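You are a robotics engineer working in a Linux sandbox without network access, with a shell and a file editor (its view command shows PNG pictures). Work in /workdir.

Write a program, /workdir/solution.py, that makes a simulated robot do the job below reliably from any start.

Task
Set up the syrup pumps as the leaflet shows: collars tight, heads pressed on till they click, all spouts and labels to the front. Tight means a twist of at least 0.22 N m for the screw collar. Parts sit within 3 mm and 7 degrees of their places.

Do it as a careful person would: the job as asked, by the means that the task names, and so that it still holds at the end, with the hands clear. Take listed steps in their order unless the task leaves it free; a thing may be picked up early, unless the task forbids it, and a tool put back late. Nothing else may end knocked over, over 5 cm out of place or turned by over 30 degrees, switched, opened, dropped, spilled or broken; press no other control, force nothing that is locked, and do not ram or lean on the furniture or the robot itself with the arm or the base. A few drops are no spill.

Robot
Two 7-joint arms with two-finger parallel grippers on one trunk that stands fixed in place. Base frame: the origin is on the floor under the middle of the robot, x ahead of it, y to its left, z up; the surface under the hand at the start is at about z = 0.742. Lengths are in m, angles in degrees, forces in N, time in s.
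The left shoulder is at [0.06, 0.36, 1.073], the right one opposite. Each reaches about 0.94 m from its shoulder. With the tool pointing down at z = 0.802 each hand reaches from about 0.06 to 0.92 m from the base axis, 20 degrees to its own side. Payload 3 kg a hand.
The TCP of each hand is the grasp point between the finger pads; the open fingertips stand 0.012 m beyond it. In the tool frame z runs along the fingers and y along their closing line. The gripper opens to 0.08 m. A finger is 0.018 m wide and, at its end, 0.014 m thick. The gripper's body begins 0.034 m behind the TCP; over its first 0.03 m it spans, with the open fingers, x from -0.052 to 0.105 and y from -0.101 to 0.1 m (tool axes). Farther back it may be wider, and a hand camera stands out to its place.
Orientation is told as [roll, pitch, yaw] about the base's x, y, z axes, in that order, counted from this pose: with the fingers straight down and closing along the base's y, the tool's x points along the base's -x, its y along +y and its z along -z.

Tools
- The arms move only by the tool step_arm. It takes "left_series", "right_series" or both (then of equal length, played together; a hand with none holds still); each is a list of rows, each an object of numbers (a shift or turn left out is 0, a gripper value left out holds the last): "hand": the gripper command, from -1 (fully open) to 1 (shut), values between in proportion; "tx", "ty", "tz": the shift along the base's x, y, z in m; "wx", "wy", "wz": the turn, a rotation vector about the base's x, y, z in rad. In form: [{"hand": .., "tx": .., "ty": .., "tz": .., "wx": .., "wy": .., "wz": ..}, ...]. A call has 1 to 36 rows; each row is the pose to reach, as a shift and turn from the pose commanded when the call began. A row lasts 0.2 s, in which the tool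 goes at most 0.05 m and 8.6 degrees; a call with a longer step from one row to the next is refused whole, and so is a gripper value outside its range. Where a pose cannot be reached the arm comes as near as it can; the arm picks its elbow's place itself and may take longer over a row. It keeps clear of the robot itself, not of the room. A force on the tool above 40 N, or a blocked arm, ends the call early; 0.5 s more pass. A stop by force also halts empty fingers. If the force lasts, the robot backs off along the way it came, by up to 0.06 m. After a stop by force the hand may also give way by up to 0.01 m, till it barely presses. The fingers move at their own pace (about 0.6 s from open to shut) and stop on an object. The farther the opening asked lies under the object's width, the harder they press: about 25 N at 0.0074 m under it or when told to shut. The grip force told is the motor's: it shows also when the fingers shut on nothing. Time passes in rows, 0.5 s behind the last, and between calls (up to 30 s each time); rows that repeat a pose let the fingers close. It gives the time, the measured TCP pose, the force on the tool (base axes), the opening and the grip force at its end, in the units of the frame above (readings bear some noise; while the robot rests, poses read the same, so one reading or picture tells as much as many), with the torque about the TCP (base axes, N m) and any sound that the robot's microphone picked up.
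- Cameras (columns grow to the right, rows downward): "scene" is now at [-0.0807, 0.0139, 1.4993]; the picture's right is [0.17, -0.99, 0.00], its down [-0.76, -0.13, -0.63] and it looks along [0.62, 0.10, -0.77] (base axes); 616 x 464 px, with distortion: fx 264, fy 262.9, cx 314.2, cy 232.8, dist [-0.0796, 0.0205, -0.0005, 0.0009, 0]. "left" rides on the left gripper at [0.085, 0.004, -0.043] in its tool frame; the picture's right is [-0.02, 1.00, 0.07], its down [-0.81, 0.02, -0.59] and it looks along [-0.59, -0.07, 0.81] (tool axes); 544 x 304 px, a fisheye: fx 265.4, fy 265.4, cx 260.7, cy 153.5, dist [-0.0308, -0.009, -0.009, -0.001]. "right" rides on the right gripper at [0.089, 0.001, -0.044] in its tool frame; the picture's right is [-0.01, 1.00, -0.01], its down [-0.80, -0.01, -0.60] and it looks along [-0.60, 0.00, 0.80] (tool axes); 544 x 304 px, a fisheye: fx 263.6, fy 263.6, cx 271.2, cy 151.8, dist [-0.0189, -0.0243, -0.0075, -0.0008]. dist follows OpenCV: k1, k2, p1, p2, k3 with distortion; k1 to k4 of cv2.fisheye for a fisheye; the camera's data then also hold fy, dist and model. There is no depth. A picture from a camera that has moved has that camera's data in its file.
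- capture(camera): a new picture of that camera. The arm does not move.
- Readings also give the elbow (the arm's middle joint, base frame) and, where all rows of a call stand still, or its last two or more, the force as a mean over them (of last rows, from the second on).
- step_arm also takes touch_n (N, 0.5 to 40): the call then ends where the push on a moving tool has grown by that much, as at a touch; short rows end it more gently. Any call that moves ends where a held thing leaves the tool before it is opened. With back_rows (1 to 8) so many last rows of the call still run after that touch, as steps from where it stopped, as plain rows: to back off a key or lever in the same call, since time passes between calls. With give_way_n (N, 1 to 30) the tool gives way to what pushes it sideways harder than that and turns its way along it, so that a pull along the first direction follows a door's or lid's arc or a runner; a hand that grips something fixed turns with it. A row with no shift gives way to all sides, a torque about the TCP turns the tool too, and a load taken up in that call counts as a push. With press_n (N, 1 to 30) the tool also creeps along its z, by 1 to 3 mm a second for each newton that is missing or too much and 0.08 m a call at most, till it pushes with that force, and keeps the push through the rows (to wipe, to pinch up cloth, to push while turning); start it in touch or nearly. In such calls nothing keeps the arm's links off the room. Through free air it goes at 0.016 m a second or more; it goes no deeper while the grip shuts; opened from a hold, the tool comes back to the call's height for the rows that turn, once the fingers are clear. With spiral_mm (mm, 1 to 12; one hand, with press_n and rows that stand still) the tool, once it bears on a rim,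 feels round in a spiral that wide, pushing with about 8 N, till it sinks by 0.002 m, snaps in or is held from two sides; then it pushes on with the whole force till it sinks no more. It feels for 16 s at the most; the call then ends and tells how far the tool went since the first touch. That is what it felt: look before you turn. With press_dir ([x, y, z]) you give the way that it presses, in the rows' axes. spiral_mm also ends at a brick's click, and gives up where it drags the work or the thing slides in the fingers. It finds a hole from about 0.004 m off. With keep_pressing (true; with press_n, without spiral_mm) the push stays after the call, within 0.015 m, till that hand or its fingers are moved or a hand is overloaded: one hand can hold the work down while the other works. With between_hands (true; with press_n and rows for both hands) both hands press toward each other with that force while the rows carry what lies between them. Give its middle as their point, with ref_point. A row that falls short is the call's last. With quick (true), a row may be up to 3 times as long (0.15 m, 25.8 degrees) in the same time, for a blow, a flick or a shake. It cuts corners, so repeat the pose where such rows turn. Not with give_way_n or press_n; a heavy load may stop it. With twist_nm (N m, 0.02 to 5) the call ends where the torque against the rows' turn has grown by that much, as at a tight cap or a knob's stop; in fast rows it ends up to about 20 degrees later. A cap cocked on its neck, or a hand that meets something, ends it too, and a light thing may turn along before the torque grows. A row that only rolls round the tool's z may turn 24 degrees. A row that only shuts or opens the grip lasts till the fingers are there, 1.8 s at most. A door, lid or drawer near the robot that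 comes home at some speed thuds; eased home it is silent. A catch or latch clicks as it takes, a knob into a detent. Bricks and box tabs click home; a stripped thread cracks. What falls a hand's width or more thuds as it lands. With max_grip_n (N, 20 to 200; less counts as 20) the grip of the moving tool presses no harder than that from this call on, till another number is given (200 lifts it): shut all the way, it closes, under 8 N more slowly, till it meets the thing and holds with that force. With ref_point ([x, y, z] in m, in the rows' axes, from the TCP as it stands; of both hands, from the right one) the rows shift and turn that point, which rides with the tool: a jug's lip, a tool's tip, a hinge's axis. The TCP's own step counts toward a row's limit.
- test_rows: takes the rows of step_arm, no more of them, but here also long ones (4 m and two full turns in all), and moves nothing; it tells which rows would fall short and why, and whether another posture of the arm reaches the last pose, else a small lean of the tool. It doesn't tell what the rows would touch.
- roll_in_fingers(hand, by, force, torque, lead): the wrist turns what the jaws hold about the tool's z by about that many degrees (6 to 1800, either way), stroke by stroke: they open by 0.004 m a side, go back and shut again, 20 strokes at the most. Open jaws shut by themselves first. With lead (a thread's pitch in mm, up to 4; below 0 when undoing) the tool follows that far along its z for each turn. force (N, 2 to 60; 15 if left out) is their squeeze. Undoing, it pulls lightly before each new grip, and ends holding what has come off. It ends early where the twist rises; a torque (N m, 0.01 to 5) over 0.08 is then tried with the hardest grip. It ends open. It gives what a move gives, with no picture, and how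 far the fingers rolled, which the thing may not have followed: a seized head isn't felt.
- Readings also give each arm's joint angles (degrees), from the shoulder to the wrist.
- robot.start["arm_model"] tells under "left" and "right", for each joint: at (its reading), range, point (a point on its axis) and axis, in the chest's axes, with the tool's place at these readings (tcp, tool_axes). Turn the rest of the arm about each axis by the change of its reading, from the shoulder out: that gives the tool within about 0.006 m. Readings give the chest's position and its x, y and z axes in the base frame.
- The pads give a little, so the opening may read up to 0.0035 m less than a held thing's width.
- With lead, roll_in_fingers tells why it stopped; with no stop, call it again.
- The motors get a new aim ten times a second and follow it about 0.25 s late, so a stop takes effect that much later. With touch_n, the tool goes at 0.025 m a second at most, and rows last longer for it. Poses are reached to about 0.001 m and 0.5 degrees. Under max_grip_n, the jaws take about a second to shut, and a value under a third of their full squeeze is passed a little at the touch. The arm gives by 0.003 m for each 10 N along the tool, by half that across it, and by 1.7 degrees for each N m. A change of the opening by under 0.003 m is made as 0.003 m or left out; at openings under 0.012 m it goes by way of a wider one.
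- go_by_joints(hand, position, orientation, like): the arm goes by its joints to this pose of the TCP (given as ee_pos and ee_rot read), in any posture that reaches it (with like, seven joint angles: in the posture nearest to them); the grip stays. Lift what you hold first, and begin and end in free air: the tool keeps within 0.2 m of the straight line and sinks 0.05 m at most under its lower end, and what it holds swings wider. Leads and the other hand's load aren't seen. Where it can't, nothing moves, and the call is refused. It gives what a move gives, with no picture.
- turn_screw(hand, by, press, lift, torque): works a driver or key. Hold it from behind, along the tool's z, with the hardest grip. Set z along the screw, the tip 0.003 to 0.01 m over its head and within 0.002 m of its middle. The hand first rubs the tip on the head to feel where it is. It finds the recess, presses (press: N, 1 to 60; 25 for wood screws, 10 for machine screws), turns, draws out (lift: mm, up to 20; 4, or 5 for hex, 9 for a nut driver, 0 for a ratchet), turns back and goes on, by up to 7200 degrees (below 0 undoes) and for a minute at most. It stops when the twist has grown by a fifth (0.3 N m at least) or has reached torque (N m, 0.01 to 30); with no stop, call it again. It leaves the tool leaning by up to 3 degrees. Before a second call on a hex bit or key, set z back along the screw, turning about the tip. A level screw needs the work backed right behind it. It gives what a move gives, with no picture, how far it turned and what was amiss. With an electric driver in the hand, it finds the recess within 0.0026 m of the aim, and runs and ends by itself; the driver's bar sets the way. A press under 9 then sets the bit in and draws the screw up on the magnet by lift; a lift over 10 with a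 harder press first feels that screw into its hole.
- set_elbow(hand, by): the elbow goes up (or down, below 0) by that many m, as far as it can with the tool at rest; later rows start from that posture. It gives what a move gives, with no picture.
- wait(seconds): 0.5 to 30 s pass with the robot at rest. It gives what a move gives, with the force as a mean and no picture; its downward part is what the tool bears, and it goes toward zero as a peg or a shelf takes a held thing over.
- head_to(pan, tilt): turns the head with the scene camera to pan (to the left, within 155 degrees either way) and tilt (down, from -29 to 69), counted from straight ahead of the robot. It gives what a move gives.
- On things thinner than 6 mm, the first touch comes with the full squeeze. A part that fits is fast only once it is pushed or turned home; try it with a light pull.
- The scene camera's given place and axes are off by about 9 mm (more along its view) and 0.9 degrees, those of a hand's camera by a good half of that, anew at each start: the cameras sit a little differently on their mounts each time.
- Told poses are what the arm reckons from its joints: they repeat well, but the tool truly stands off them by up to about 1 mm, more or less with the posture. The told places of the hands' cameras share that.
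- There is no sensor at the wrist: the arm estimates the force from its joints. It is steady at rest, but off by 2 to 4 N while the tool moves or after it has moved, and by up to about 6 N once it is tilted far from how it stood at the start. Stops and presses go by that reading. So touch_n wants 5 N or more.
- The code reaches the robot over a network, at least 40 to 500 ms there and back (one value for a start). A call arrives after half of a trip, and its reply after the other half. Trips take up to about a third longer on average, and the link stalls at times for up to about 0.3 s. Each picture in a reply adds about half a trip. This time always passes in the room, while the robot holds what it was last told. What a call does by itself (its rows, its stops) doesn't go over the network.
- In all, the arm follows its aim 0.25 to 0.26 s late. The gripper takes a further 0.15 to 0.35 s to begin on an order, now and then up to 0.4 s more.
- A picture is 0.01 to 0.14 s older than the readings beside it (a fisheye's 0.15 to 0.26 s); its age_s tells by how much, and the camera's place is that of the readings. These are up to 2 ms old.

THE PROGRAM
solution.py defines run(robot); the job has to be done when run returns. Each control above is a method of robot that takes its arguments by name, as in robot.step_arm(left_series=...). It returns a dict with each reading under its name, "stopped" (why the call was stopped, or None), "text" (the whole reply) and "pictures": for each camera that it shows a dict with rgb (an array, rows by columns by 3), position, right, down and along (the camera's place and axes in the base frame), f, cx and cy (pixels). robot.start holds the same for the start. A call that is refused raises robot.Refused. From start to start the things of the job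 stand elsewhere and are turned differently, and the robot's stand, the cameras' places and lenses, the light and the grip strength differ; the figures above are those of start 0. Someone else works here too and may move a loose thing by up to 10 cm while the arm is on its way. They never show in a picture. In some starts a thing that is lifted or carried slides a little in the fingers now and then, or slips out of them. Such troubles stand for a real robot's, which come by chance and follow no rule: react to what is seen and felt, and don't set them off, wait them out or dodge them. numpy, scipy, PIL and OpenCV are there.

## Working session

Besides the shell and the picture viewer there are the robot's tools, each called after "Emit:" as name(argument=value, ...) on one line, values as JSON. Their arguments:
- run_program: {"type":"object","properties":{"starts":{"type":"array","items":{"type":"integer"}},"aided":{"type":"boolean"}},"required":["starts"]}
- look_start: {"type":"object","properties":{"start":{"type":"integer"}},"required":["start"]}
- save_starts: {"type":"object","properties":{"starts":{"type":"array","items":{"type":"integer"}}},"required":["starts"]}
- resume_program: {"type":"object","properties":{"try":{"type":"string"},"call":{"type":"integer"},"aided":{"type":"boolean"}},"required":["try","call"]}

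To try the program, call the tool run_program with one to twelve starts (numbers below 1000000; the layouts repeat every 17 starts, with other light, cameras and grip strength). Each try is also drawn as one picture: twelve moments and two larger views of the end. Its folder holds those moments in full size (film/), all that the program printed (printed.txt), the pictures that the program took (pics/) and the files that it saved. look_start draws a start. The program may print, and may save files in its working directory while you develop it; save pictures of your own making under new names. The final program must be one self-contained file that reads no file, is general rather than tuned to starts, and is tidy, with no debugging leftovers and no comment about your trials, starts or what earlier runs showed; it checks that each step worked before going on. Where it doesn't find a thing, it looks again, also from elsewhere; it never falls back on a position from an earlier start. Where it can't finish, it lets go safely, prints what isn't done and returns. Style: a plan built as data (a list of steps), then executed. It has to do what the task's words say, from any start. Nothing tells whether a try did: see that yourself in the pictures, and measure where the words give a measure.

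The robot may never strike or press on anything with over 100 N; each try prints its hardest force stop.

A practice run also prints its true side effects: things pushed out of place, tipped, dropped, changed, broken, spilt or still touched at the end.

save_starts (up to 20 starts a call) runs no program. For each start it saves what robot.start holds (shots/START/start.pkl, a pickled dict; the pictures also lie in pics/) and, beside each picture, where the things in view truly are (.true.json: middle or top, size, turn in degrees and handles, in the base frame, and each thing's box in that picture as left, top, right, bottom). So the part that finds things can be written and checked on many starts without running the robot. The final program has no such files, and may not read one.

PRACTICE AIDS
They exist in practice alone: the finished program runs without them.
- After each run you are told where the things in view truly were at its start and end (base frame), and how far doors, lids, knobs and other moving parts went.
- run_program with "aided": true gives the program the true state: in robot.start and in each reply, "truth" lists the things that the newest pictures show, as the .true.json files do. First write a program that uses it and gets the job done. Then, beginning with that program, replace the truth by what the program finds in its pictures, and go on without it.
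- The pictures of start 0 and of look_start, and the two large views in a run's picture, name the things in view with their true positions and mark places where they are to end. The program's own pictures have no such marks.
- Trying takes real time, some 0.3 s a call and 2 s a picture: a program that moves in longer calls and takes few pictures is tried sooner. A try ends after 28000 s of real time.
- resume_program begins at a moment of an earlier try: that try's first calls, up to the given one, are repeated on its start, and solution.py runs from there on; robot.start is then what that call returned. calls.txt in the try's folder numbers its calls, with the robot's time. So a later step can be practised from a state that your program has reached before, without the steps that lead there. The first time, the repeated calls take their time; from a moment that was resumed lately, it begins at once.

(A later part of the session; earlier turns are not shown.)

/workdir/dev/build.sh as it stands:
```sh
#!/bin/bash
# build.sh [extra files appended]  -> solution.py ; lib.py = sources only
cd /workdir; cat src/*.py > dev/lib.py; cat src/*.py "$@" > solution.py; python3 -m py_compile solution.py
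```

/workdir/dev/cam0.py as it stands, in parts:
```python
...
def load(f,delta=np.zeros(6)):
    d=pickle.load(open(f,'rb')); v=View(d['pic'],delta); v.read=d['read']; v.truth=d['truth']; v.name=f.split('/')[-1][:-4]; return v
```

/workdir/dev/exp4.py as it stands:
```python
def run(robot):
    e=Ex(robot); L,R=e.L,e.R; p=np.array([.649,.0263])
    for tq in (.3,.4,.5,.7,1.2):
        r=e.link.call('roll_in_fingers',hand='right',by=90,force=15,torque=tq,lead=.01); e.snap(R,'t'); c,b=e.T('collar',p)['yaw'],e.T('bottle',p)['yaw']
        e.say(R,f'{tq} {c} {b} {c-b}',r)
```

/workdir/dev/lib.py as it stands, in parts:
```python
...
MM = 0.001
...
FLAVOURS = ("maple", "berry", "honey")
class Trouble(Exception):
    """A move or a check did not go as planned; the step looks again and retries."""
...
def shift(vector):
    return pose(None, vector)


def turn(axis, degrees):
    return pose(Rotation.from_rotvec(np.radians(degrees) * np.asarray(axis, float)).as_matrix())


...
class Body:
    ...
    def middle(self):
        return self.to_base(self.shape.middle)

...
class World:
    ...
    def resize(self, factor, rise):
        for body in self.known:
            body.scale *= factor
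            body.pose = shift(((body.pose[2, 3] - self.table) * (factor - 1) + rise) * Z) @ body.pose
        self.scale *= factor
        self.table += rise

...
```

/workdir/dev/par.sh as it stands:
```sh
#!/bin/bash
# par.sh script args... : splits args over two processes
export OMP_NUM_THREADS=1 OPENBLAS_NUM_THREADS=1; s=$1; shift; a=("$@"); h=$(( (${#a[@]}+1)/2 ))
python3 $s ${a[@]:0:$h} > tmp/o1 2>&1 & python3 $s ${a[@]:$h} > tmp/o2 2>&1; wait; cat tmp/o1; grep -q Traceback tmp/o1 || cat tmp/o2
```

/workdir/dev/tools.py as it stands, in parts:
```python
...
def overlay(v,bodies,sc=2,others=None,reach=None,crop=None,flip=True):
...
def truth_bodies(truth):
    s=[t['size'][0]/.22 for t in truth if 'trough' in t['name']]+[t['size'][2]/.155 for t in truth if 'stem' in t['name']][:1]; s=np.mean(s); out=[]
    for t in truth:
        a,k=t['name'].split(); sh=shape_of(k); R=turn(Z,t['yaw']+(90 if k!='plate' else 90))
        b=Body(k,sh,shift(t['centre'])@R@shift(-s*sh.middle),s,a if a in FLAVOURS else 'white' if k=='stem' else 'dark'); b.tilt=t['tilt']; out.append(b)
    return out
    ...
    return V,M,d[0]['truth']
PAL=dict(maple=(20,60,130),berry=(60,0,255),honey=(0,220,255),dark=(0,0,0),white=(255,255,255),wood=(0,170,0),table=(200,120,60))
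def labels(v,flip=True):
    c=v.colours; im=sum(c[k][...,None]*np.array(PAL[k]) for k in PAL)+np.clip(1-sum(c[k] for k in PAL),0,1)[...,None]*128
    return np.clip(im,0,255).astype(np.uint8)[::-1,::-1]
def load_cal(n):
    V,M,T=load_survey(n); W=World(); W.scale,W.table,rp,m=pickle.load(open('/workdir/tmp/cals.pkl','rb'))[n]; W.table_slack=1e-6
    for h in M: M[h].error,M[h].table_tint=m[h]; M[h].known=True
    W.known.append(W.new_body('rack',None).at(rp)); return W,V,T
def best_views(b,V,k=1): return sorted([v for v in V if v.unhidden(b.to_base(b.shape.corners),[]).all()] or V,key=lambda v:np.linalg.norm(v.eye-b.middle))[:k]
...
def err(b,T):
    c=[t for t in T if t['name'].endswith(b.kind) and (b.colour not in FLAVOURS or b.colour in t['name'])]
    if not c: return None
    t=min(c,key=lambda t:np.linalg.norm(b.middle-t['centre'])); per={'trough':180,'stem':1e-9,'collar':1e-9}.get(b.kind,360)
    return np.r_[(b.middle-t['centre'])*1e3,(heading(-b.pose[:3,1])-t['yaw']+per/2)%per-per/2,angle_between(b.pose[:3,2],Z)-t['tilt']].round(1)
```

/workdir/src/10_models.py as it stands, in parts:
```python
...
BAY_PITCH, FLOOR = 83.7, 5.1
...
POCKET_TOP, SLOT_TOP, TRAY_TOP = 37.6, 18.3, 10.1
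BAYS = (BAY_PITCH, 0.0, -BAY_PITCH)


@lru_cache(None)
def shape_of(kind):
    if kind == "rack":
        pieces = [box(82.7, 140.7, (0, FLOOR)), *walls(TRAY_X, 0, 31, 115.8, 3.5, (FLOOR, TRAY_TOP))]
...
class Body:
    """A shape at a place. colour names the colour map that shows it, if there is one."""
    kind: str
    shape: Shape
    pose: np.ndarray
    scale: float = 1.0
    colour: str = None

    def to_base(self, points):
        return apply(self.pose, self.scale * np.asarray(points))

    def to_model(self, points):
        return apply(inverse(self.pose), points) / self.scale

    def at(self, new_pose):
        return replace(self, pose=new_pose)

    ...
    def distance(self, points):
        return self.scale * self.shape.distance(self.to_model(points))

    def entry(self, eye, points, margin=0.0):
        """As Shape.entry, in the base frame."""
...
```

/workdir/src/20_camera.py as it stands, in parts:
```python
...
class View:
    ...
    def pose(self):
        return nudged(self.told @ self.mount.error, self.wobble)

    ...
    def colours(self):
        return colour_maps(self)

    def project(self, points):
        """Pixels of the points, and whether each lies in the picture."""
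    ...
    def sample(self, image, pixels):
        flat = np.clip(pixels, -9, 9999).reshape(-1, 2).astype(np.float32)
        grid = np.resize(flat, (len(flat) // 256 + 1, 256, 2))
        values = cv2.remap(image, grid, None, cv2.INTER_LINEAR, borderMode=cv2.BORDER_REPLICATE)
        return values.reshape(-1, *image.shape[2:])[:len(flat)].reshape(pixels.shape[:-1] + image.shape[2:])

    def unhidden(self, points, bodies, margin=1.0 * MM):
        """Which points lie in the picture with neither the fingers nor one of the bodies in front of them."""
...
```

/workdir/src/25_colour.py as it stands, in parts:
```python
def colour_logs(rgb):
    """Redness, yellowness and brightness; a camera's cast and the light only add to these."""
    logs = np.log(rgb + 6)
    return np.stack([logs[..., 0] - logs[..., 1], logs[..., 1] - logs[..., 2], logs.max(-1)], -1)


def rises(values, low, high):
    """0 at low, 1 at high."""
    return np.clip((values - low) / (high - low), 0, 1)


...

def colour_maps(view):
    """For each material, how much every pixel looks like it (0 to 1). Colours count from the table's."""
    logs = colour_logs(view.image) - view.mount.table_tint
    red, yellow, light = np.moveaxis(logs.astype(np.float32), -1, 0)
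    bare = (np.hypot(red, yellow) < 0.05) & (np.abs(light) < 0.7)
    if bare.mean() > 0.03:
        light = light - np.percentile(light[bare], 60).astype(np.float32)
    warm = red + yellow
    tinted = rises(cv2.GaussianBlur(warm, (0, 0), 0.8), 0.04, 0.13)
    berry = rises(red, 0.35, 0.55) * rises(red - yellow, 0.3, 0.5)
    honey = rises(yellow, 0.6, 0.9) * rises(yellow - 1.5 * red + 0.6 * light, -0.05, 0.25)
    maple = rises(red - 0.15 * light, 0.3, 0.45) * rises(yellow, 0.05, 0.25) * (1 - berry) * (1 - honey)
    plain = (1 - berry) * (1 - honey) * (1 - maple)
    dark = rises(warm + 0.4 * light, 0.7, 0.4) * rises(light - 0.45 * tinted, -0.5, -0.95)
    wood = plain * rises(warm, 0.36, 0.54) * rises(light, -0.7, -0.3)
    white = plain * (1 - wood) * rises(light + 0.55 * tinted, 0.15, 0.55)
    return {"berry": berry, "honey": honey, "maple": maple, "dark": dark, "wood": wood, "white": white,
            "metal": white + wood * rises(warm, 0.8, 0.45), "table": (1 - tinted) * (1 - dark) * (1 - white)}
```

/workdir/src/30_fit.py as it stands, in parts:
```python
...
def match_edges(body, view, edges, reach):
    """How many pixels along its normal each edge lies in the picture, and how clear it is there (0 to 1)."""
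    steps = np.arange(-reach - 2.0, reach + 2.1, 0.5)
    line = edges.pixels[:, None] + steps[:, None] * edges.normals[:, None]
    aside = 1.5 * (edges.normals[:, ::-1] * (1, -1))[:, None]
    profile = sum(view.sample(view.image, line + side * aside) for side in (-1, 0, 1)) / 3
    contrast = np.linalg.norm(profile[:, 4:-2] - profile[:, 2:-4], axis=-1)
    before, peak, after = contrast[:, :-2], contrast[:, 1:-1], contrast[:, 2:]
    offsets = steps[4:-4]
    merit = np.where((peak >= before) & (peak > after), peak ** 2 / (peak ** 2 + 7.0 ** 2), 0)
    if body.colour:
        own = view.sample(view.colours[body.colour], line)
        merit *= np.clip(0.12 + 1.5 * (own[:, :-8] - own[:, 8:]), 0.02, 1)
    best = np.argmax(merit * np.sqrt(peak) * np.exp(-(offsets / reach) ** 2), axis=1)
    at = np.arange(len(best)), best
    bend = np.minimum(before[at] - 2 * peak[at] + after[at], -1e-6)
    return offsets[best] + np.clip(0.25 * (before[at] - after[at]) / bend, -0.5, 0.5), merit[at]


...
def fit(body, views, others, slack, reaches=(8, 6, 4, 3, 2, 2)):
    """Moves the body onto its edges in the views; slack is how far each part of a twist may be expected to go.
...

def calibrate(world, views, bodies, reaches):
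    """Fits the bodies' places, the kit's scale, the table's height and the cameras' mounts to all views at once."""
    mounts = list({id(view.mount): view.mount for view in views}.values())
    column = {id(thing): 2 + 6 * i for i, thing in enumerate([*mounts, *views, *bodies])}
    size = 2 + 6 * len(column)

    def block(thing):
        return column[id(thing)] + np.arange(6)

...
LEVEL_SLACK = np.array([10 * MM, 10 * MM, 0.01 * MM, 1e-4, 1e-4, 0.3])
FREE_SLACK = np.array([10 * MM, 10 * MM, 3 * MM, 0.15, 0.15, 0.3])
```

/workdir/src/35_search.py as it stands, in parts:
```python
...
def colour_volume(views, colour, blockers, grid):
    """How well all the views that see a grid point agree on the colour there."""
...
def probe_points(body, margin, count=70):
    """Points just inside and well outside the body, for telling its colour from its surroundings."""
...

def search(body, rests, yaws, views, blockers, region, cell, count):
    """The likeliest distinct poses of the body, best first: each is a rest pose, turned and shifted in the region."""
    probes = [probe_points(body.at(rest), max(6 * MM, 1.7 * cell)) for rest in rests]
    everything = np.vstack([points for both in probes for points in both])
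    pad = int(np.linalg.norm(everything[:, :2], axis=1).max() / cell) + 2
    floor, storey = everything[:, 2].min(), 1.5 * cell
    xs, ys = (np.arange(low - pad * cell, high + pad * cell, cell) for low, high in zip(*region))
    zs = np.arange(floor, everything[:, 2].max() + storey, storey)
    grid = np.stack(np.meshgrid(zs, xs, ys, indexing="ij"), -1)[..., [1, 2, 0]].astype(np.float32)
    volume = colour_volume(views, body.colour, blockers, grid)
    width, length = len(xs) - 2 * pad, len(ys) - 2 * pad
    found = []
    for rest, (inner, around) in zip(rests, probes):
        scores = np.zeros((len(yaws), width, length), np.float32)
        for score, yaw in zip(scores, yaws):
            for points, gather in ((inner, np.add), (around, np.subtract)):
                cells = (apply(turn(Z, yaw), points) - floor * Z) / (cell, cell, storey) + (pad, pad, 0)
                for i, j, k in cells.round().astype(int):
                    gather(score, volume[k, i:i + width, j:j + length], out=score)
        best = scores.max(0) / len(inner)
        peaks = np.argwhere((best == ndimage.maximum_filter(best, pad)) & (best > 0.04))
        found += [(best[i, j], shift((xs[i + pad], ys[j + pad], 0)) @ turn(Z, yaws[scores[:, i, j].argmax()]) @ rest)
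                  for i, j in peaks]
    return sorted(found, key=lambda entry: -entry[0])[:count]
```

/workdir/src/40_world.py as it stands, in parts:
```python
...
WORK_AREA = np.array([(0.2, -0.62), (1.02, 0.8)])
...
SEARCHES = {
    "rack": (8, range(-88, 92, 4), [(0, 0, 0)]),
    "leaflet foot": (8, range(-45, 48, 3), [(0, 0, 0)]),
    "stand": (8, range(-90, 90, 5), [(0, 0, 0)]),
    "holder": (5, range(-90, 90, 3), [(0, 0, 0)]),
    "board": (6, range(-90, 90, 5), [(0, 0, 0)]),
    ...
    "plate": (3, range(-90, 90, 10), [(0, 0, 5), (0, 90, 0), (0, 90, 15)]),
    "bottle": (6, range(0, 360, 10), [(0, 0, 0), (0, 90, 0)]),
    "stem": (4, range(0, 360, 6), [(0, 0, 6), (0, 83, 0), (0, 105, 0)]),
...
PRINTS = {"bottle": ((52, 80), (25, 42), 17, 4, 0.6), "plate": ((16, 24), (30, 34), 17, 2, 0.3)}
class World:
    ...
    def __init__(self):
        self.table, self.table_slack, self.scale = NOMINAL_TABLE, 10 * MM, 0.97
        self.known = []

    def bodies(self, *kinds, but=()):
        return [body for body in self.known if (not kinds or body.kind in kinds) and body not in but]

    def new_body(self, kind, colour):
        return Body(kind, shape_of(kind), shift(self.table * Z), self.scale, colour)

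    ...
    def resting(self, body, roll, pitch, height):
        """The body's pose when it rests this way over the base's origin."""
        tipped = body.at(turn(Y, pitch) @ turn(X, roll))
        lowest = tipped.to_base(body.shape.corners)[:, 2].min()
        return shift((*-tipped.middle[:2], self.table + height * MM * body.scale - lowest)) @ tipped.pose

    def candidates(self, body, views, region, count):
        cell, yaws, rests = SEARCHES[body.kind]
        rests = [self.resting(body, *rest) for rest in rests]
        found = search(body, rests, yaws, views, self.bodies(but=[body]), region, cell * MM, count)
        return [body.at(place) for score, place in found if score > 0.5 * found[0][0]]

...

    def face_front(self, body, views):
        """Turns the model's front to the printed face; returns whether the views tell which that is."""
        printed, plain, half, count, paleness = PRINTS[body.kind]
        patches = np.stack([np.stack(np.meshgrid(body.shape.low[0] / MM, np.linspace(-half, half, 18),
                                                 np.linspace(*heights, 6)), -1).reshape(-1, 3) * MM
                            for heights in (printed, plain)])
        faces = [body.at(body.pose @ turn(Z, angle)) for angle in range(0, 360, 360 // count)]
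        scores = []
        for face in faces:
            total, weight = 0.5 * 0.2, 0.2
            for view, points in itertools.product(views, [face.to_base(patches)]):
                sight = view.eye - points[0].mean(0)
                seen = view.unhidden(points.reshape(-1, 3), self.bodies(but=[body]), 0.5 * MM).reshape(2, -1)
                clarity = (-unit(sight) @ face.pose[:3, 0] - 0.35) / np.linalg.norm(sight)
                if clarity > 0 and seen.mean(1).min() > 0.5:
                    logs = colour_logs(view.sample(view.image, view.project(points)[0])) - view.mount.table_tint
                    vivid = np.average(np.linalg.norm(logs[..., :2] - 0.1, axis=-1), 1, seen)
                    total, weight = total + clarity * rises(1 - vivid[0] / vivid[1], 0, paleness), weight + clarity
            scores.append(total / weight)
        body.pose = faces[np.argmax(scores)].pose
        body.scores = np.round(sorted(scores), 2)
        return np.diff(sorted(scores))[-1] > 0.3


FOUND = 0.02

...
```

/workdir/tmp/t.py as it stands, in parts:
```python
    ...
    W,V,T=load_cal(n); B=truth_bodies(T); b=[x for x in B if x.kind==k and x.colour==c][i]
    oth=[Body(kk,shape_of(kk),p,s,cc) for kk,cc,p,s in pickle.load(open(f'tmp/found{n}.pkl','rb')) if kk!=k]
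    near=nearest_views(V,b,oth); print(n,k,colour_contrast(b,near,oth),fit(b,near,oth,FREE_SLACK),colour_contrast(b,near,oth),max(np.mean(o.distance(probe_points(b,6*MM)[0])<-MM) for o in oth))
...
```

View /workdir/tmp/a.png

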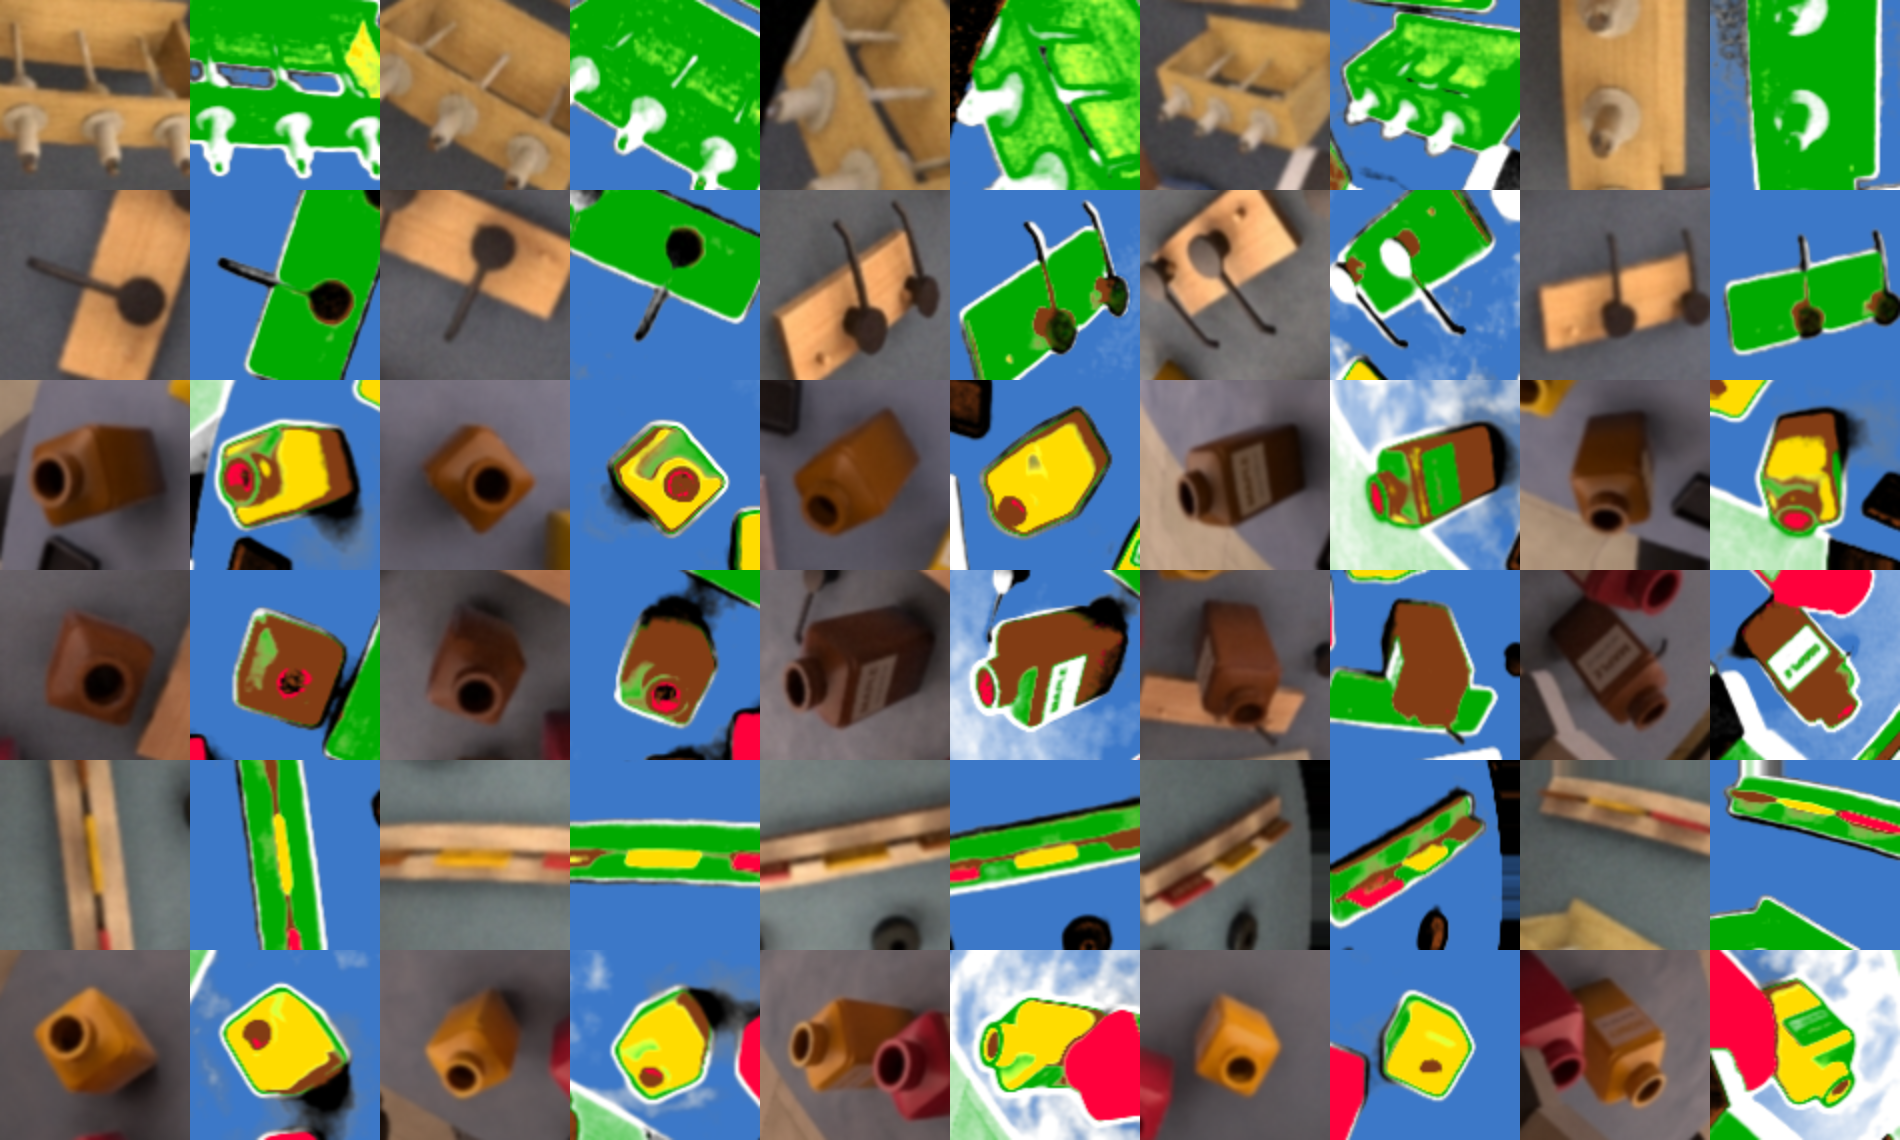

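```bash
cd /workdir && python3 - <<'E'
s=open('src/25_colour.py').read()
a=s.index("def colour_maps")
s=s[:a]+'''def table_mask(logs):
    """The even stretches of a picture that have the table's colour somewhere; sheen and soft shadows belong to them."""
    smooth = cv2.GaussianBlur(logs * np.float32([2, 2, 1]), (0, 0), 1.0)
    slope = np.sqrt(sum(np.square(change).sum(-1) for change in np.gradient(smooth, axis=(0, 1))))
    tint = np.linalg.norm(smooth[..., :2], axis=-1) / 2
    stretches = ndimage.label(ndimage.binary_opening((slope < 0.028) & (tint < 0.2), np.ones((3, 3))))[0]
    share = np.bincount(stretches.ravel(), ((tint < 0.05) & (logs[..., 2] > -0.6)).ravel()) / np.bincount(stretches.ravel())
    return (share > 0.2)[stretches] & (stretches > 0)


def colour_maps(view):
    """For each material, how much every pixel looks like it (0 to 1). Colours count from the table's."""
    logs = (colour_logs(view.image) - view.mount.table_tint).astype(np.float32)
    table = table_mask(logs)
    red, yellow, light = np.moveaxis(logs, -1, 0)
    if table.mean() > 0.03:
        light = light - np.percentile(light[table], 60).astype(np.float32)
    warm = red + yellow
    saturation = np.maximum(warm, red + 0.1) - 0.2
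    chroma = np.exp(light) * (1 - np.exp(-saturation))
    tinted = rises(warm, 0.04, 0.13)
    vivid = rises(saturation - 0.5 * light, 0.45, 0.8) * rises(chroma, 0.15, 0.3)
    wood = (1 - vivid) * rises(saturation, 0.14, 0.3) * rises(light, -0.7, -0.3)
    bright = (1 - vivid) * rises(light + 0.55 * tinted, 0.15, 0.55)
    maps = {"vivid": vivid, "wood": wood, "white": bright * rises(saturation, 0.45, 0.2),
            "metal": bright * rises(saturation, 0.6, 0.25),
            "dark": rises(chroma, 0.32, 0.18) * rises(light - 0.55 * tinted, -0.45, -0.9)}
    for name in ("wood", "white"):
        maps[name] = cv2.morphologyEx(maps[name], cv2.MORPH_OPEN, np.ones((3, 3)))
    return {"table": table.astype(np.float32), **{name: likeness * ~table for name, likeness in maps.items()}}

'''
open('src/25_colour.py','w').write(s)

s=open('src/30_fit.py').read()
s=s.replace('''    if body.colour:
        own = view.sample(view.colours[body.colour], line)
        merit *= np.clip(0.12 + 1.5 * (own[:, :-8] - own[:, 8:]), 0.02, 1)
    best = np.argmax(merit * np.sqrt(peak) * np.exp(-(offsets / reach) ** 2), axis=1)
''','''    if body.colour:
        own = view.sample(view.colours[body.colour] - view.colours["table"], line)
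        merit *= np.clip(0.4 + 1.2 * (own[:, :-8] - own[:, 8:]), 0.1, 1)
    best = np.argmax(merit ** 2 * np.sqrt(peak) * np.exp(-(offsets / reach) ** 2), axis=1)
''').replace("(peak ** 2 + 7.0 ** 2)","(peak ** 2 + 6.0 ** 2)")
s=s.replace('''def calibrate(''','''def settle(body, views, others, reaches=(8, 6, 4, 3, 2, 2)):
    """As fit, for a thing at rest: it keeps its height and tilt unless the edges clearly ask for others."""
    level = fit(body, views, others, LEVEL_SLACK, reaches)
    tipped = body.at(body.pose)
    free = fit(tipped, views, others, FREE_SLACK, reaches)
    if free > level + 0.08:
        body.pose = tipped.pose
        return free
    return level


def calibrate(''')
open('src/30_fit.py','w').write(s)

s=open('src/10_models.py').read()
s=s.replace("    colour: str = None\n","    colour: str = None\n    flavour: str = None\n")
s=s.replace("BAYS = (BAY_PITCH, 0.0, -BAY_PITCH)\n",'''BAYS = (BAY_PITCH, 0.0, -BAY_PITCH)
STAND_PITCH, STAND_FOOT, HOLDER_FOOT = 58.5, 6.3, 5.0
COLOURS = {"rack": "metal", "leaflet": "metal", "leaflet foot": "metal", "stand": "wood", "holder": "wood",
           "board": "wood", "bottle": "vivid", "plate": "vivid", "stem": "white", "trough": "dark",
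           "collar": "dark", "head": "dark"}
''')
open('src/10_models.py','w').write(s)

s=open('src/35_search.py').read()
s=s.replace("def search(body, rests, yaws, views, blockers, region, cell, count):","def search(body, rests, yaws, views, blockers, region, cell):").replace("-entry[0])[:count]","-entry[0])").replace("maximum_filter(best, pad)","maximum_filter(best, 9)").replace("The likeliest distinct poses of the body, best first: each is a rest pose, turned and shifted in the region.","Likely poses of the body with their scores, best first: rest poses, turned and shifted within the region.")
s+='''
def colour_contrast(body, places, views, others):
    """For each place, how much more the views show the body's colour within it than around it."""
    probes = body.to_model(np.stack(probe_points(body, 8 * MM)))
    likeness = colour_volume(views, body.colour, others, np.stack([body.at(p).to_base(probes) for p in places]))
    return likeness.mean(2) @ (1, -1)


def nearest_views(views, body, others, count=6):
    points = body.to_base(body.shape.cloud[::len(body.shape.cloud) // 20])
    return sorted(views, key=lambda view: -view.unhidden(points, others).mean()
                  / np.linalg.norm(view.eye - body.middle))[:count]

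'''
open('src/35_search.py','w').write(s)

s=open('src/40_world.py').read()
s=s.replace('''"bottle": (6, range(0, 360, 10), [(0, 0, 0), (0, 90, 0)]),''','''"bottle": (6, range(0, 360, 10), [(0, 0, 0), (0, 90, 0)]),''')
s=s.replace('''    def new_body(self, kind, colour):
        return Body(kind, shape_of(kind), shift(self.table * Z), self.scale, colour)''','''    def new_body(self, kind):
        return Body(kind, shape_of(kind), shift(self.table * Z), self.scale, COLOURS[kind])''')
s=s.replace("        self.known = []\n","        self.outline = None\n        self.known = []\n")
a=s.index("    def candidates("); b=s.index("    def face_front")
s=s[:a]+'''    def find_table(self, views):
        """Notes the outline of the table top."""
        grid = np.stack(np.meshgrid(np.arange(0.1, 1.3, 0.01), np.arange(-0.8, 1.0, 0.01), [self.table]), -1)[:, :, 0]
        bare = ndimage.binary_opening(colour_volume(views, "table", [], grid) > 0.15, np.ones((5, 5)))
        patches = ndimage.label(bare)[0]
        large = (np.bincount(patches.ravel()) > 200)[patches] & bare
        if not large.any():
            raise Trouble("the table top is not in sight")
        self.outline = cv2.convexHull(grid[large, :2].astype(np.float32))

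    def inside_table(self, point):
        """How far the point lies within the table's outline."""
        return cv2.pointPolygonTest(self.outline, (float(point[0]), float(point[1])), True)

    def candidates(self, kind, views, count, region=WORK_AREA, but=()):
        """The places on the table where the colours suggest a thing of this kind."""
        body, (cell, yaws, rests) = self.new_body(kind), SEARCHES[kind]
        rests = [self.resting(body, *rest) for rest in rests]
        found = search(body, rests, yaws, views, self.bodies(but=but), region, cell * MM)
        chosen = []
        for trial in (body.at(place) for _, place in found):
            crowd = sum(np.linalg.norm(trial.middle - other.middle) < 0.03 for other in chosen)
            if len(chosen) < count and crowd < min(len(rests), 4) and self.inside_table(trial.middle) > -0.01:
                chosen.append(trial)
        return [trial.at(trial.pose @ turn(Z, spin)) for trial in chosen
                for spin in ((0, 30, 60) if kind == "bottle" and trial.pose[2, 2] > 0.9 else (0,))]

    def stock_places(self, kind, views, but=()):
        """The places in the stem stand or the plate holder where a thing of this kind may be."""
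        body = self.new_body(kind)
        if kind == "stem":
            return [body.at(stand.pose @ shift(np.array([0, y, STAND_FOOT]) * MM * self.scale))
                    for stand in self.bodies("stand") for y in (-STAND_PITCH, 0, STAND_PITCH)]
        places = [holder.pose @ shift(np.array([0, y, HOLDER_FOOT]) * MM * self.scale)
                  for holder in self.bodies("holder") for y in range(-100, 101, 2)]
        if kind != "plate" or not places:
            return []
        scores = colour_contrast(body, places, views, self.bodies(but=but))
        return [body.at(places[i]) for i in np.flatnonzero(scores == ndimage.maximum_filter(scores, 15))]

    def best_of(self, trials, views, count=1, but=()):
        """Fits the trials to the views and returns the best ones that don't overlap anything."""
        others, merits, chosen = self.bodies(but=but), {}, []
        for trial in trials:
            near = nearest_views(views, trial, others)
            edges = settle(trial, near, others)
            merits[trial] = edges * np.sqrt(max(colour_contrast(trial, [trial.pose], near, others)[0], 0))
            trial.merit = (merits[trial], edges)
        for trial in sorted(trials, key=merits.get, reverse=True):
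            inner = probe_points(trial, 6 * MM)[0]
            if (merits[trial] > FOUND and all(np.mean(other.distance(inner) < -2 * MM) < 0.2 for other in others)
                    and all(np.mean(other.distance(inner) < 2 * MM) < 0.2 for other in chosen)):
                chosen.append(trial)
        self.runner_up = chosen[count].merit[0] if len(chosen) > count else 0
        return chosen[:count]

    def find_leaflet(self, views):
        """The leaflet stands behind the rack and has a size of its own."""
        region = np.array([(self.bodies("rack")[0].pose[0, 3] + 0.05, -0.3), (1.15, 0.8)])
        trials = [replace(self.new_body("leaflet"), pose=foot.pose, scale=scale)
                  for foot in self.candidates("leaflet foot", views, 3, region)
                  for scale in np.arange(0.88, 1.14, 0.04)]
        merits = [fit(trial, nearest_views(views, trial, self.known), self.known, 4 * LEVEL_SLACK,
                      (24, 24, 16, 16, 10, 8)) for trial in trials]
        return [trials[np.argmax(merits)]] if trials and max(merits) > 0.3 else []

    def tell_flavours(self, three, views):
        """Berry is the reddest of the three, and honey the yellower and brighter of the other two."""
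        tints = {}
        for body in three:
            points, others = probe_points(body, 6 * MM, 200)[0], self.bodies(but=[body])
            logs = np.vstack([colour_logs(view.sample(view.image, view.project(points)[0]))[view.unhidden(points, others)]
                              - view.mount.table_tint for view in nearest_views(views, body, others)])
            strength = np.linalg.norm(logs[:, :2], axis=1)
            tints[body] = np.median(logs[strength > np.percentile(strength, 40)], axis=0)
        berry = max(three, key=lambda body: tints[body] @ (1, -1, 0))
        maple, honey = sorted(set(three) - {berry}, key=lambda body: tints[body] @ (-2, 1, 1.5))
        berry.flavour, maple.flavour, honey.flavour = "berry", "maple", "honey"
        self.margins = (tints[berry] - tints[maple]) @ (1, -1, 0), (tints[honey] - tints[maple]) @ (-2, 1, 1.5)

'''+s[b:]
s=s[:s.index("FOUND = 0.02")]+"FOUND = 0.1\n\n"
open('src/40_world.py','w').write(s)
s=open('dev/tools.py').read()
s=s.replace("a if a in FLAVOURS else 'white' if k=='stem' else 'dark')","COLOURS[k],a if a in FLAVOURS else None)").replace("W.new_body('rack',None).at(rp))","replace(W.new_body('rack'),colour=None,pose=rp))").replace("maple=(20,60,130),berry=(60,0,255),honey=(0,220,255)","vivid=(60,0,255)").replace("(b.colour not in FLAVOURS or b.colour in t['name'])","(not b.flavour or b.flavour in t['name'])")
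s=s.replace("    for t in truth:\n        a,k=","    for t in truth:\n        if t['name'].split()[-1] not in('trough','plate','bottle','stem','collar','head'): continue\n        a,k=")
open('dev/tools.py','w').write(s)
E
cat > tmp/tf.py <<'E'
import sys; sys.path.insert(0,'dev')
from tools import *
for n in map(int,sys.argv[1:]):
    W,V,T=load_cal(n); t0=time.time(); W.find_table(V); W.known+=W.find_leaflet(V); o=[]; line=f'{n} '+str(len(W.known)-1)
    for k,c in [('bottle',3),('stand',1),('holder',1),('board',1),('trough',1),('plate',3),('stem',3),('collar',3),('head',3)]:
        f=W.best_of(W.stock_places(k,V) or W.candidates(k,V,(8 if k=='head' else 4)*c),V,c); W.known+=f
        if len(f)<c: o.append(f'MISS {k}')
        if f: line+=f' {k[:3]} {f[-1].merit[0]:.2f}/{W.runner_up:.2f}'.replace('0.','')
        if k in PRINTS and len(f)==3: W.tell_flavours(f,V); line+='(%.1f %.1f)'%W.margins
    for b in W.known[2:]:
        e=err(b,T)
        if e is not None and b.kind in PRINTS: e[3]=(e[3]+45)%90-45
        if e is not None and (np.abs(e)>(2.5,2.5,2.5,4,5)).any(): o.append(f'\n   {b.flavour} {b.kind} {e} {np.round(b.merit,2)}')
    print(line,round(time.time()-t0),'s',*o,flush=True)
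    pickle.dump([(b.kind,b.flavour,b.pose,b.scale) for b in W.known],open(f'tmp/found{n}.pkl','wb'))
E
dev/build.sh dev/exp_base.py dev/exp4.py; dev/par.sh tmp/tf.py 34 35 36 23 24 25 26 27 28 29 30 31 20 21 22
```

```text
34 1 bot 26/13(1.4 2.6) sta 47/00 hol 34/15 boa 48/00 tro 20/00 pla 25/00(1.1 1.6) ste 17/00 col 58/14 hea 11/00 29 s 
   None trough [ 3.7  1.  -0.  -0.   0. ] [0.2  0.27] 
   None head [-259.3  -81.8    0.1   56.4    0. ] [0.16 0.28] 
   None head [ 226.2 -169.     0.1  -10.2  180. ] [0.11 0.19]
35 1 bot 23/15(1.4 2.1) sta 48/00 hol 37/00 boa 35/10 tro 39/00 pla 39/00(1.1 1.8) ste 35/00 col 50/11 hea 54/00 28 s 
   None trough [ 2.8 -1.  -0.4  0.4  0. ] [0.39 0.42] 
   berry plate [ 2.5 -0.8 -4.1  0.1  1.2] [0.48 0.63]
36 1 bot 16/00(1.1 1.9) sta 35/00 hol 24/00 boa 16/00 tro 18/00 pla 39/00(1.3 2.2) ste 27/00 col 59/13 hea 61/23 29 s 
   None trough [ 8.5  1.2  8.9 -2.6  2.5] [0.18 0.23]
23 1 bot 31/00(1.9 2.2) sta 34/00 hol 34/15 boa 31/00 tro 24/00 pla 37/00(1.0 1.8) ste 24/00 col 42/17 hea 42/18 28 s
24 1 bot 30/00(1.6 2.4) sta 56/00 hol 28/00 boa 18/00 tro 29/00 pla 42/00(0.9 1.4) ste 34/00 col 56/17 hea 11/10 27 s 
   None head [-41.7   6.9 -13.   -7.8 180. ] [0.11 0.17]
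25 1 bot 30/00(1.3 2.2) sta 46/00 hol 33/17 boa 45/00 tro 45/00 pla 41/00(0.9 1.5) ste 36/00 col 50/15 hea 47/14 27 s
26 1 bot 31/11(1.3 2.9) sta 49/00 hol 33/00 boa 35/00 tro 16/00 pla 43/00(1.2 1.9) ste 39/00 col 56/16 hea 40/21 28 s 
   None trough [ 5.3  0.9 -1.3  1.9  0. ] [0.16 0.21]
27 1 bot 17/00(1.1 1.9) sta 41/00 hol 40/10 boa 24/00 tro 37/00 pla 38/00(1.3 1.9) ste 27/00 col 65/12 hea 45/00 27 s
28 1 bot 23/00(1.0 2.1) sta 52/00 hol 22/00 boa 31/00 tro 31/00 pla 37/00(1.1 1.8) ste 34/00 col 64/21 hea 59/11 29 s
29 1 bot 33/00(1.8 2.5) hol 27/23 boa 25/25 tro 28/20 pla 16/00(1.0 1.2) ste 15/12 col 50/17 hea 15/11 37 s MISS stand 
   None trough [-0.6  0.6 -2.1  0.4  9.3] [0.28 0.47] 
   honey plate [-3.  32.8 -0.9 -1.2  0. ] [0.16 0.24] 
   None head [-213.3 -208.9   -0.6 -106.3    0. ] [0.15 0.29]
30 1 bot 33/14(1.1 3.6) sta 49/00 hol 24/00 boa 38/00 tro 33/00 pla 34/00 ste 24/00 col 58/22 hea 40/12 28 s MISS plate
31 1 bot 25/00(1.2 1.7) sta 44/00 hol 45/14 boa 27/23 tro 38/00 pla 29/00(1.4 1.8) ste 27/00 col 65/12 hea 48/13 29 s
20 1 bot 29/11(1.7 2.3) sta 49/00 hol 33/16 boa 18/10 tro 37/00 pla 27/00(1.2 1.9) ste 25/00 col 48/13 hea 54/00 27 s 
   None trough [0.4 0.3 0.2 0.5 6.9] [0.37 0.5 ] 
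   None head [-0.1 -0.1 -3.   0.4  0.8] [0.54 0.7 ]
21 1 bot 16/00(1.2 2.3) sta 44/00 hol 45/00 boa 28/00 tro 42/00 pla 31/00(0.7 1.3) ste 39/00 col 58/17 hea 43/11 25 s 
   honey plate [ 0.6  0.2 -3.3 -0.2  7.9] [0.41 0.52]
22 1 bot 36/00(1.4 2.6) sta 51/00 hol 50/15 boa 19/00 tro 46/00 pla 26/00(1.1 1.5) ste 35/00 col 63/11 hea 43/16 25 s 
   None trough [ 0.5  0.3  0.2 -0.6  8. ] [0.46 0.55] 
   honey plate [ 0.5 -0.5 -0.1 -5.   4.2] [0.26 0.35]
```

```bash
cd /workdir && cat >> dev/tools.py <<'E'
def load_found(n): return [Body(k,shape_of(k),p,s,COLOURS[k] if k!='rack' else None,f) for k,f,p,s in pickle.load(open(f'/workdir/tmp/found{n}.pkl','rb'))]
def crops(b,views,oth,size=95,sc=2,reach=None):
    ims=[]
    for v in views:
        p=np.clip(v.project(b.middle)[0],size/2-5,v.size-size/2+5).round()
        for im in(overlay(v,[b] if reach else [],sc,oth,reach,flip=False),cv2.resize(labels(v)[::-1,::-1],None,fx=sc,fy=sc)): ims.append(cv2.getRectSubPix(im,(int(size*sc),)*2,tuple(map(float,p*sc))))
    return ims
E
cat > tmp/t.py <<'E'
import sys; sys.path.insert(0,'dev')
from tools import *
ims=[]
for n,k,i in [(34,'trough',0),(36,'trough',0),(29,'stem',1),(30,'plate',0),(34,'head',0),(24,'head',0)]:
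    W,V,T=load_cal(n); B=[x for x in truth_bodies(T) if x.kind==k]; oth=[x for x in load_found(n) if x.kind!=k]
    for b in B:
        b=b.at(b.pose); near=nearest_views(V,b,oth); print(n,k,b.flavour,np.round([colour_contrast(b,[b.pose],near,oth)[0],settle(b,near,oth)],2),max((round(float(np.mean(o.distance(probe_points(b,6*MM)[0])<-2*MM)),2),o.kind) for o in oth),err(b,T))
    if k!='head': b=B[i]; ims+=crops(b,nearest_views(V,b,oth)[:3],oth,130,2.4,4 if k=='trough' else None)
grid(ims,6,'tmp/a.png')
E
python3 tmp/t.py
```

```text
34 trough None [0.27 0.18] (0.04, 'head') [ 4.9  0.3 -0.  -1.   0. ]
36 trough None [0.57 0.3 ] (0.0, 'stem') [ 1.3 -1.6 -0.   0.6  0. ]
29 stem None [0.32 0.25] (0.0, 'trough') [-0.2  0.7  0.  -0.   0. ]
29 stem None [0.31 0.28] (0.0, 'trough') [ 0.1  1.3 -0.  -0.   0. ]
29 stem None [0.31 0.3 ] (0.0, 'trough') [-0.3  0.9  0.   0.   0. ]
30 plate maple [0.42 0.54] (0.0, 'trough') [ 0.  -0.8 -0.  -1.   0. ]
30 plate berry [0.52 0.5 ] (0.0, 'trough') [ 0.1 -1.2 -0.  -0.2  0. ]
30 plate honey [0.6  0.46] (0.0, 'trough') [-0.7 -1.6  0.  -0.9  0. ]
34 head None [0.34 0.6 ] (0.0, 'trough') [ 0.4  0.7 -0.  -0.   0. ]
34 head None [0.31 0.56] (0.0, 'trough') [ 0.4  0.8 -0.   0.2  0. ]
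34 head None [0.58 0.6 ] (0.0, 'trough') [ 0.4 -0.1 -0.  -0.3  0. ]
24 head None [0.68 0.74] (0.0, 'trough') [-0.4 -0.8 -0.   0.2  0. ]
24 head None [0.34 0.66] (0.0, 'trough') [-0.8 -0.4 -1.1 -0.4 -0.2]
24 head None [0.56 0.58] (0.0, 'trough') [-0.3  0.1 -0.   0.1  0. ]
```

View /workdir/tmp/a.png

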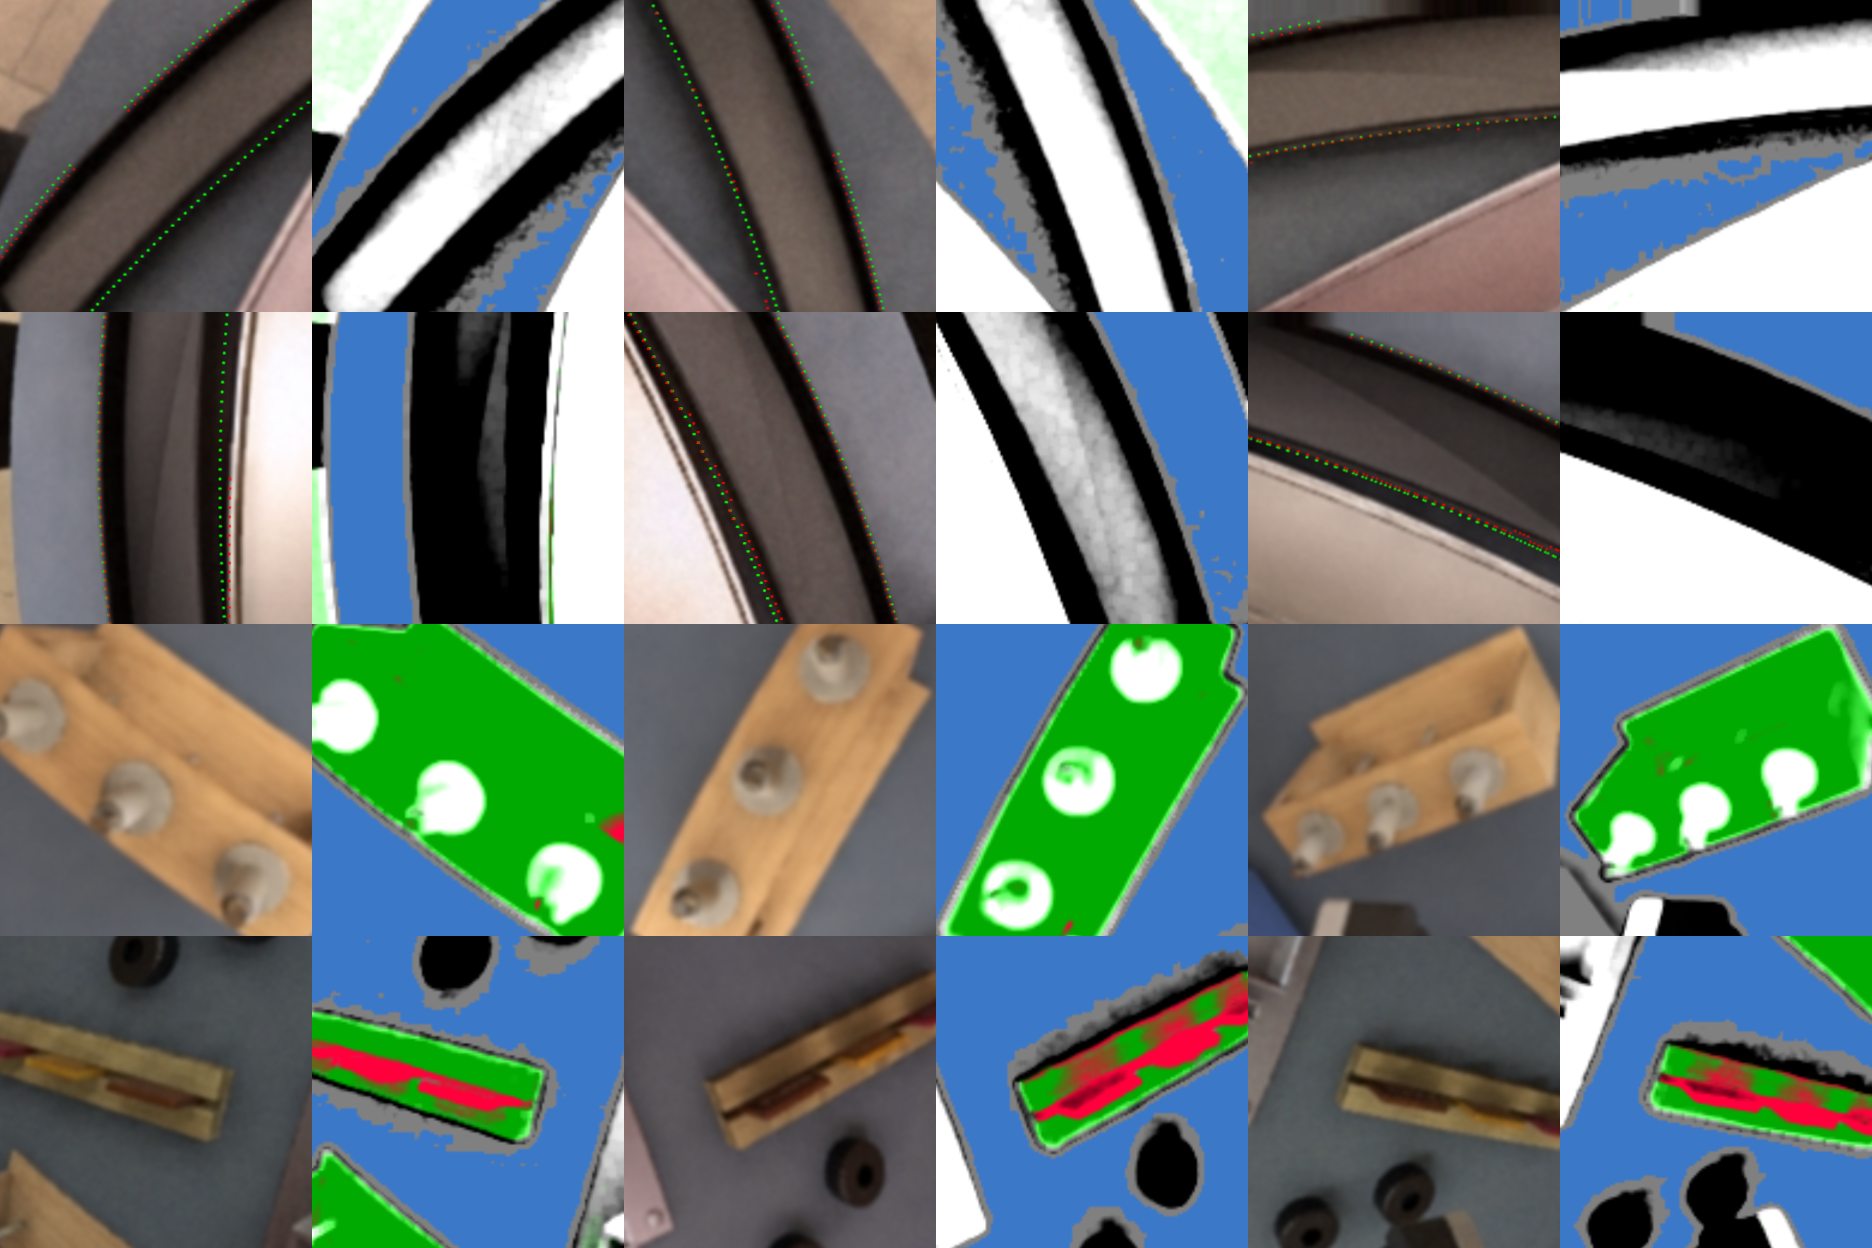

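```bash
cd /workdir && python3 - <<'E'
s=open('src/30_fit.py').read()
s=s.replace("    profile = sum(view.sample(view.image, line + side * aside) for side in (-1, 0, 1)) / 3\n","    profile = np.log(sum(view.sample(view.image, line + side * aside) for side in (-1, 0, 1)) / 3 + 25)\n")
s=s.replace("(peak ** 2 + 6.0 ** 2)","(peak ** 2 + 0.05 ** 2)")
s=s.replace('''        merit *= np.clip(0.4 +''','''        if body.colour == "dark":
            own = 0.3 * own - profile @ (-1, 0.7, 2)
        merit *= np.clip(0.4 +''').replace("merit ** 2 * np.sqrt(peak)","merit ** 2 * peak ** 0.3")
open('src/30_fit.py','w').write(s)
s=open('src/40_world.py').read()
s=s.replace("for y in range(-100, 101, 2)]","for y in range(-96, 97, 8)]").replace("np.flatnonzero(scores == ndimage.maximum_filter(scores, 15))","np.flatnonzero(scores > 0.4 * scores.max())")
open('src/40_world.py','w').write(s)
E
dev/build.sh dev/exp_base.py dev/exp4.py
cat > tmp/t.py <<'E'
import sys; sys.path.insert(0,'dev')
from tools import *
for n,k in [(34,'head'),(24,'head'),(29,'stand')]:
    W,V,T=load_cal(n); B=[x for x in truth_bodies(T) if x.kind==(k if k=='head' else 'stem')]; W.known=[x for x in load_found(n) if x.kind!=k and (k=='head' or x.kind in('rack','leaflet','bottle'))]; W.find_table(V)
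    body,(cell,yaws,rests)=W.new_body(k),SEARCHES[k]; f=search(body,[W.resting(body,*r) for r in rests],yaws,V,W.known,WORK_AREA,cell*MM)
    for b in B: print(n,b.middle.round(3),round(W.inside_table(b.middle),3),[(i,round(float(s),2)) for i,(s,p) in enumerate(f) if np.linalg.norm((p-b.pose)[:2,3])<.012][:3])
    print([(round(float(s),2),*p[:2,3].round(2).tolist()) for s,p in f[:60:6]], [(b.kind,b.middle.round(2)) for b in W.bodies('board','leaflet')])
E
python3 tmp/t.py
```

```text
34 [0.688 0.386 0.767] 0.242 [(32, 0.3), (108, 0.25), (143, 0.23)]
34 [0.673 0.308 0.767] 0.24 [(105, 0.25), (268, 0.19), (279, 0.19)]
34 [0.718 0.191 0.755] 0.296 [(0, 0.55), (11, 0.41), (12, 0.4)]
[(0.55, 0.69, 0.18), (0.42, 0.43, 0.06), (0.4, 0.69, 0.18), (0.35, 1.0, 0.02), (0.3, 0.21, 0.21), (0.3, 0.66, -0.27), (0.29, 0.21, -0.39), (0.28, 1.0, 0.02), (0.28, 0.46, 0.1), (0.28, 0.66, -0.32)] [('leaflet', array([0.96, 0.23, 0.87])), ('board', array([0.7 , 0.32, 0.75]))]
24 [0.848 0.208 0.747] 0.219 [(0, 0.55), (4, 0.46), (6, 0.41)]
24 [0.793 0.125 0.759] 0.276 [(43, 0.29), (55, 0.28), (56, 0.28)]
24 [0.736 0.075 0.76 ] 0.257 [(2, 0.51), (5, 0.44), (8, 0.41)]
[(0.55, 0.82, 0.22), (0.41, 0.83, 0.22), (0.35, 0.81, 0.22), (0.33, 0.82, 0.22), (0.31, 0.82, 0.22), (0.3, 0.76, 0.08), (0.29, 0.76, 0.08), (0.29, 0.24, -0.21), (0.29, 0.2, -0.34), (0.28, 0.82, -0.34)] [('leaflet', array([1.01, 0.02, 0.87])), ('board', array([0.81, 0.12, 0.74]))]
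29 [ 0.669 -0.073  0.818] 0.291 []
29 [ 0.707 -0.12   0.818] 0.317 []
29 [ 0.745 -0.166  0.818] 0.318 []
[(0.37, 0.73, -0.12), (0.12, 0.36, 0.8), (0.1, 0.2, 0.37), (0.09, 0.26, -0.04), (0.07, 0.38, -0.35), (0.05, 0.27, -0.52), (0.04, 0.58, 0.76)] [('leaflet', array([0.81, 0.36, 0.87]))]
```

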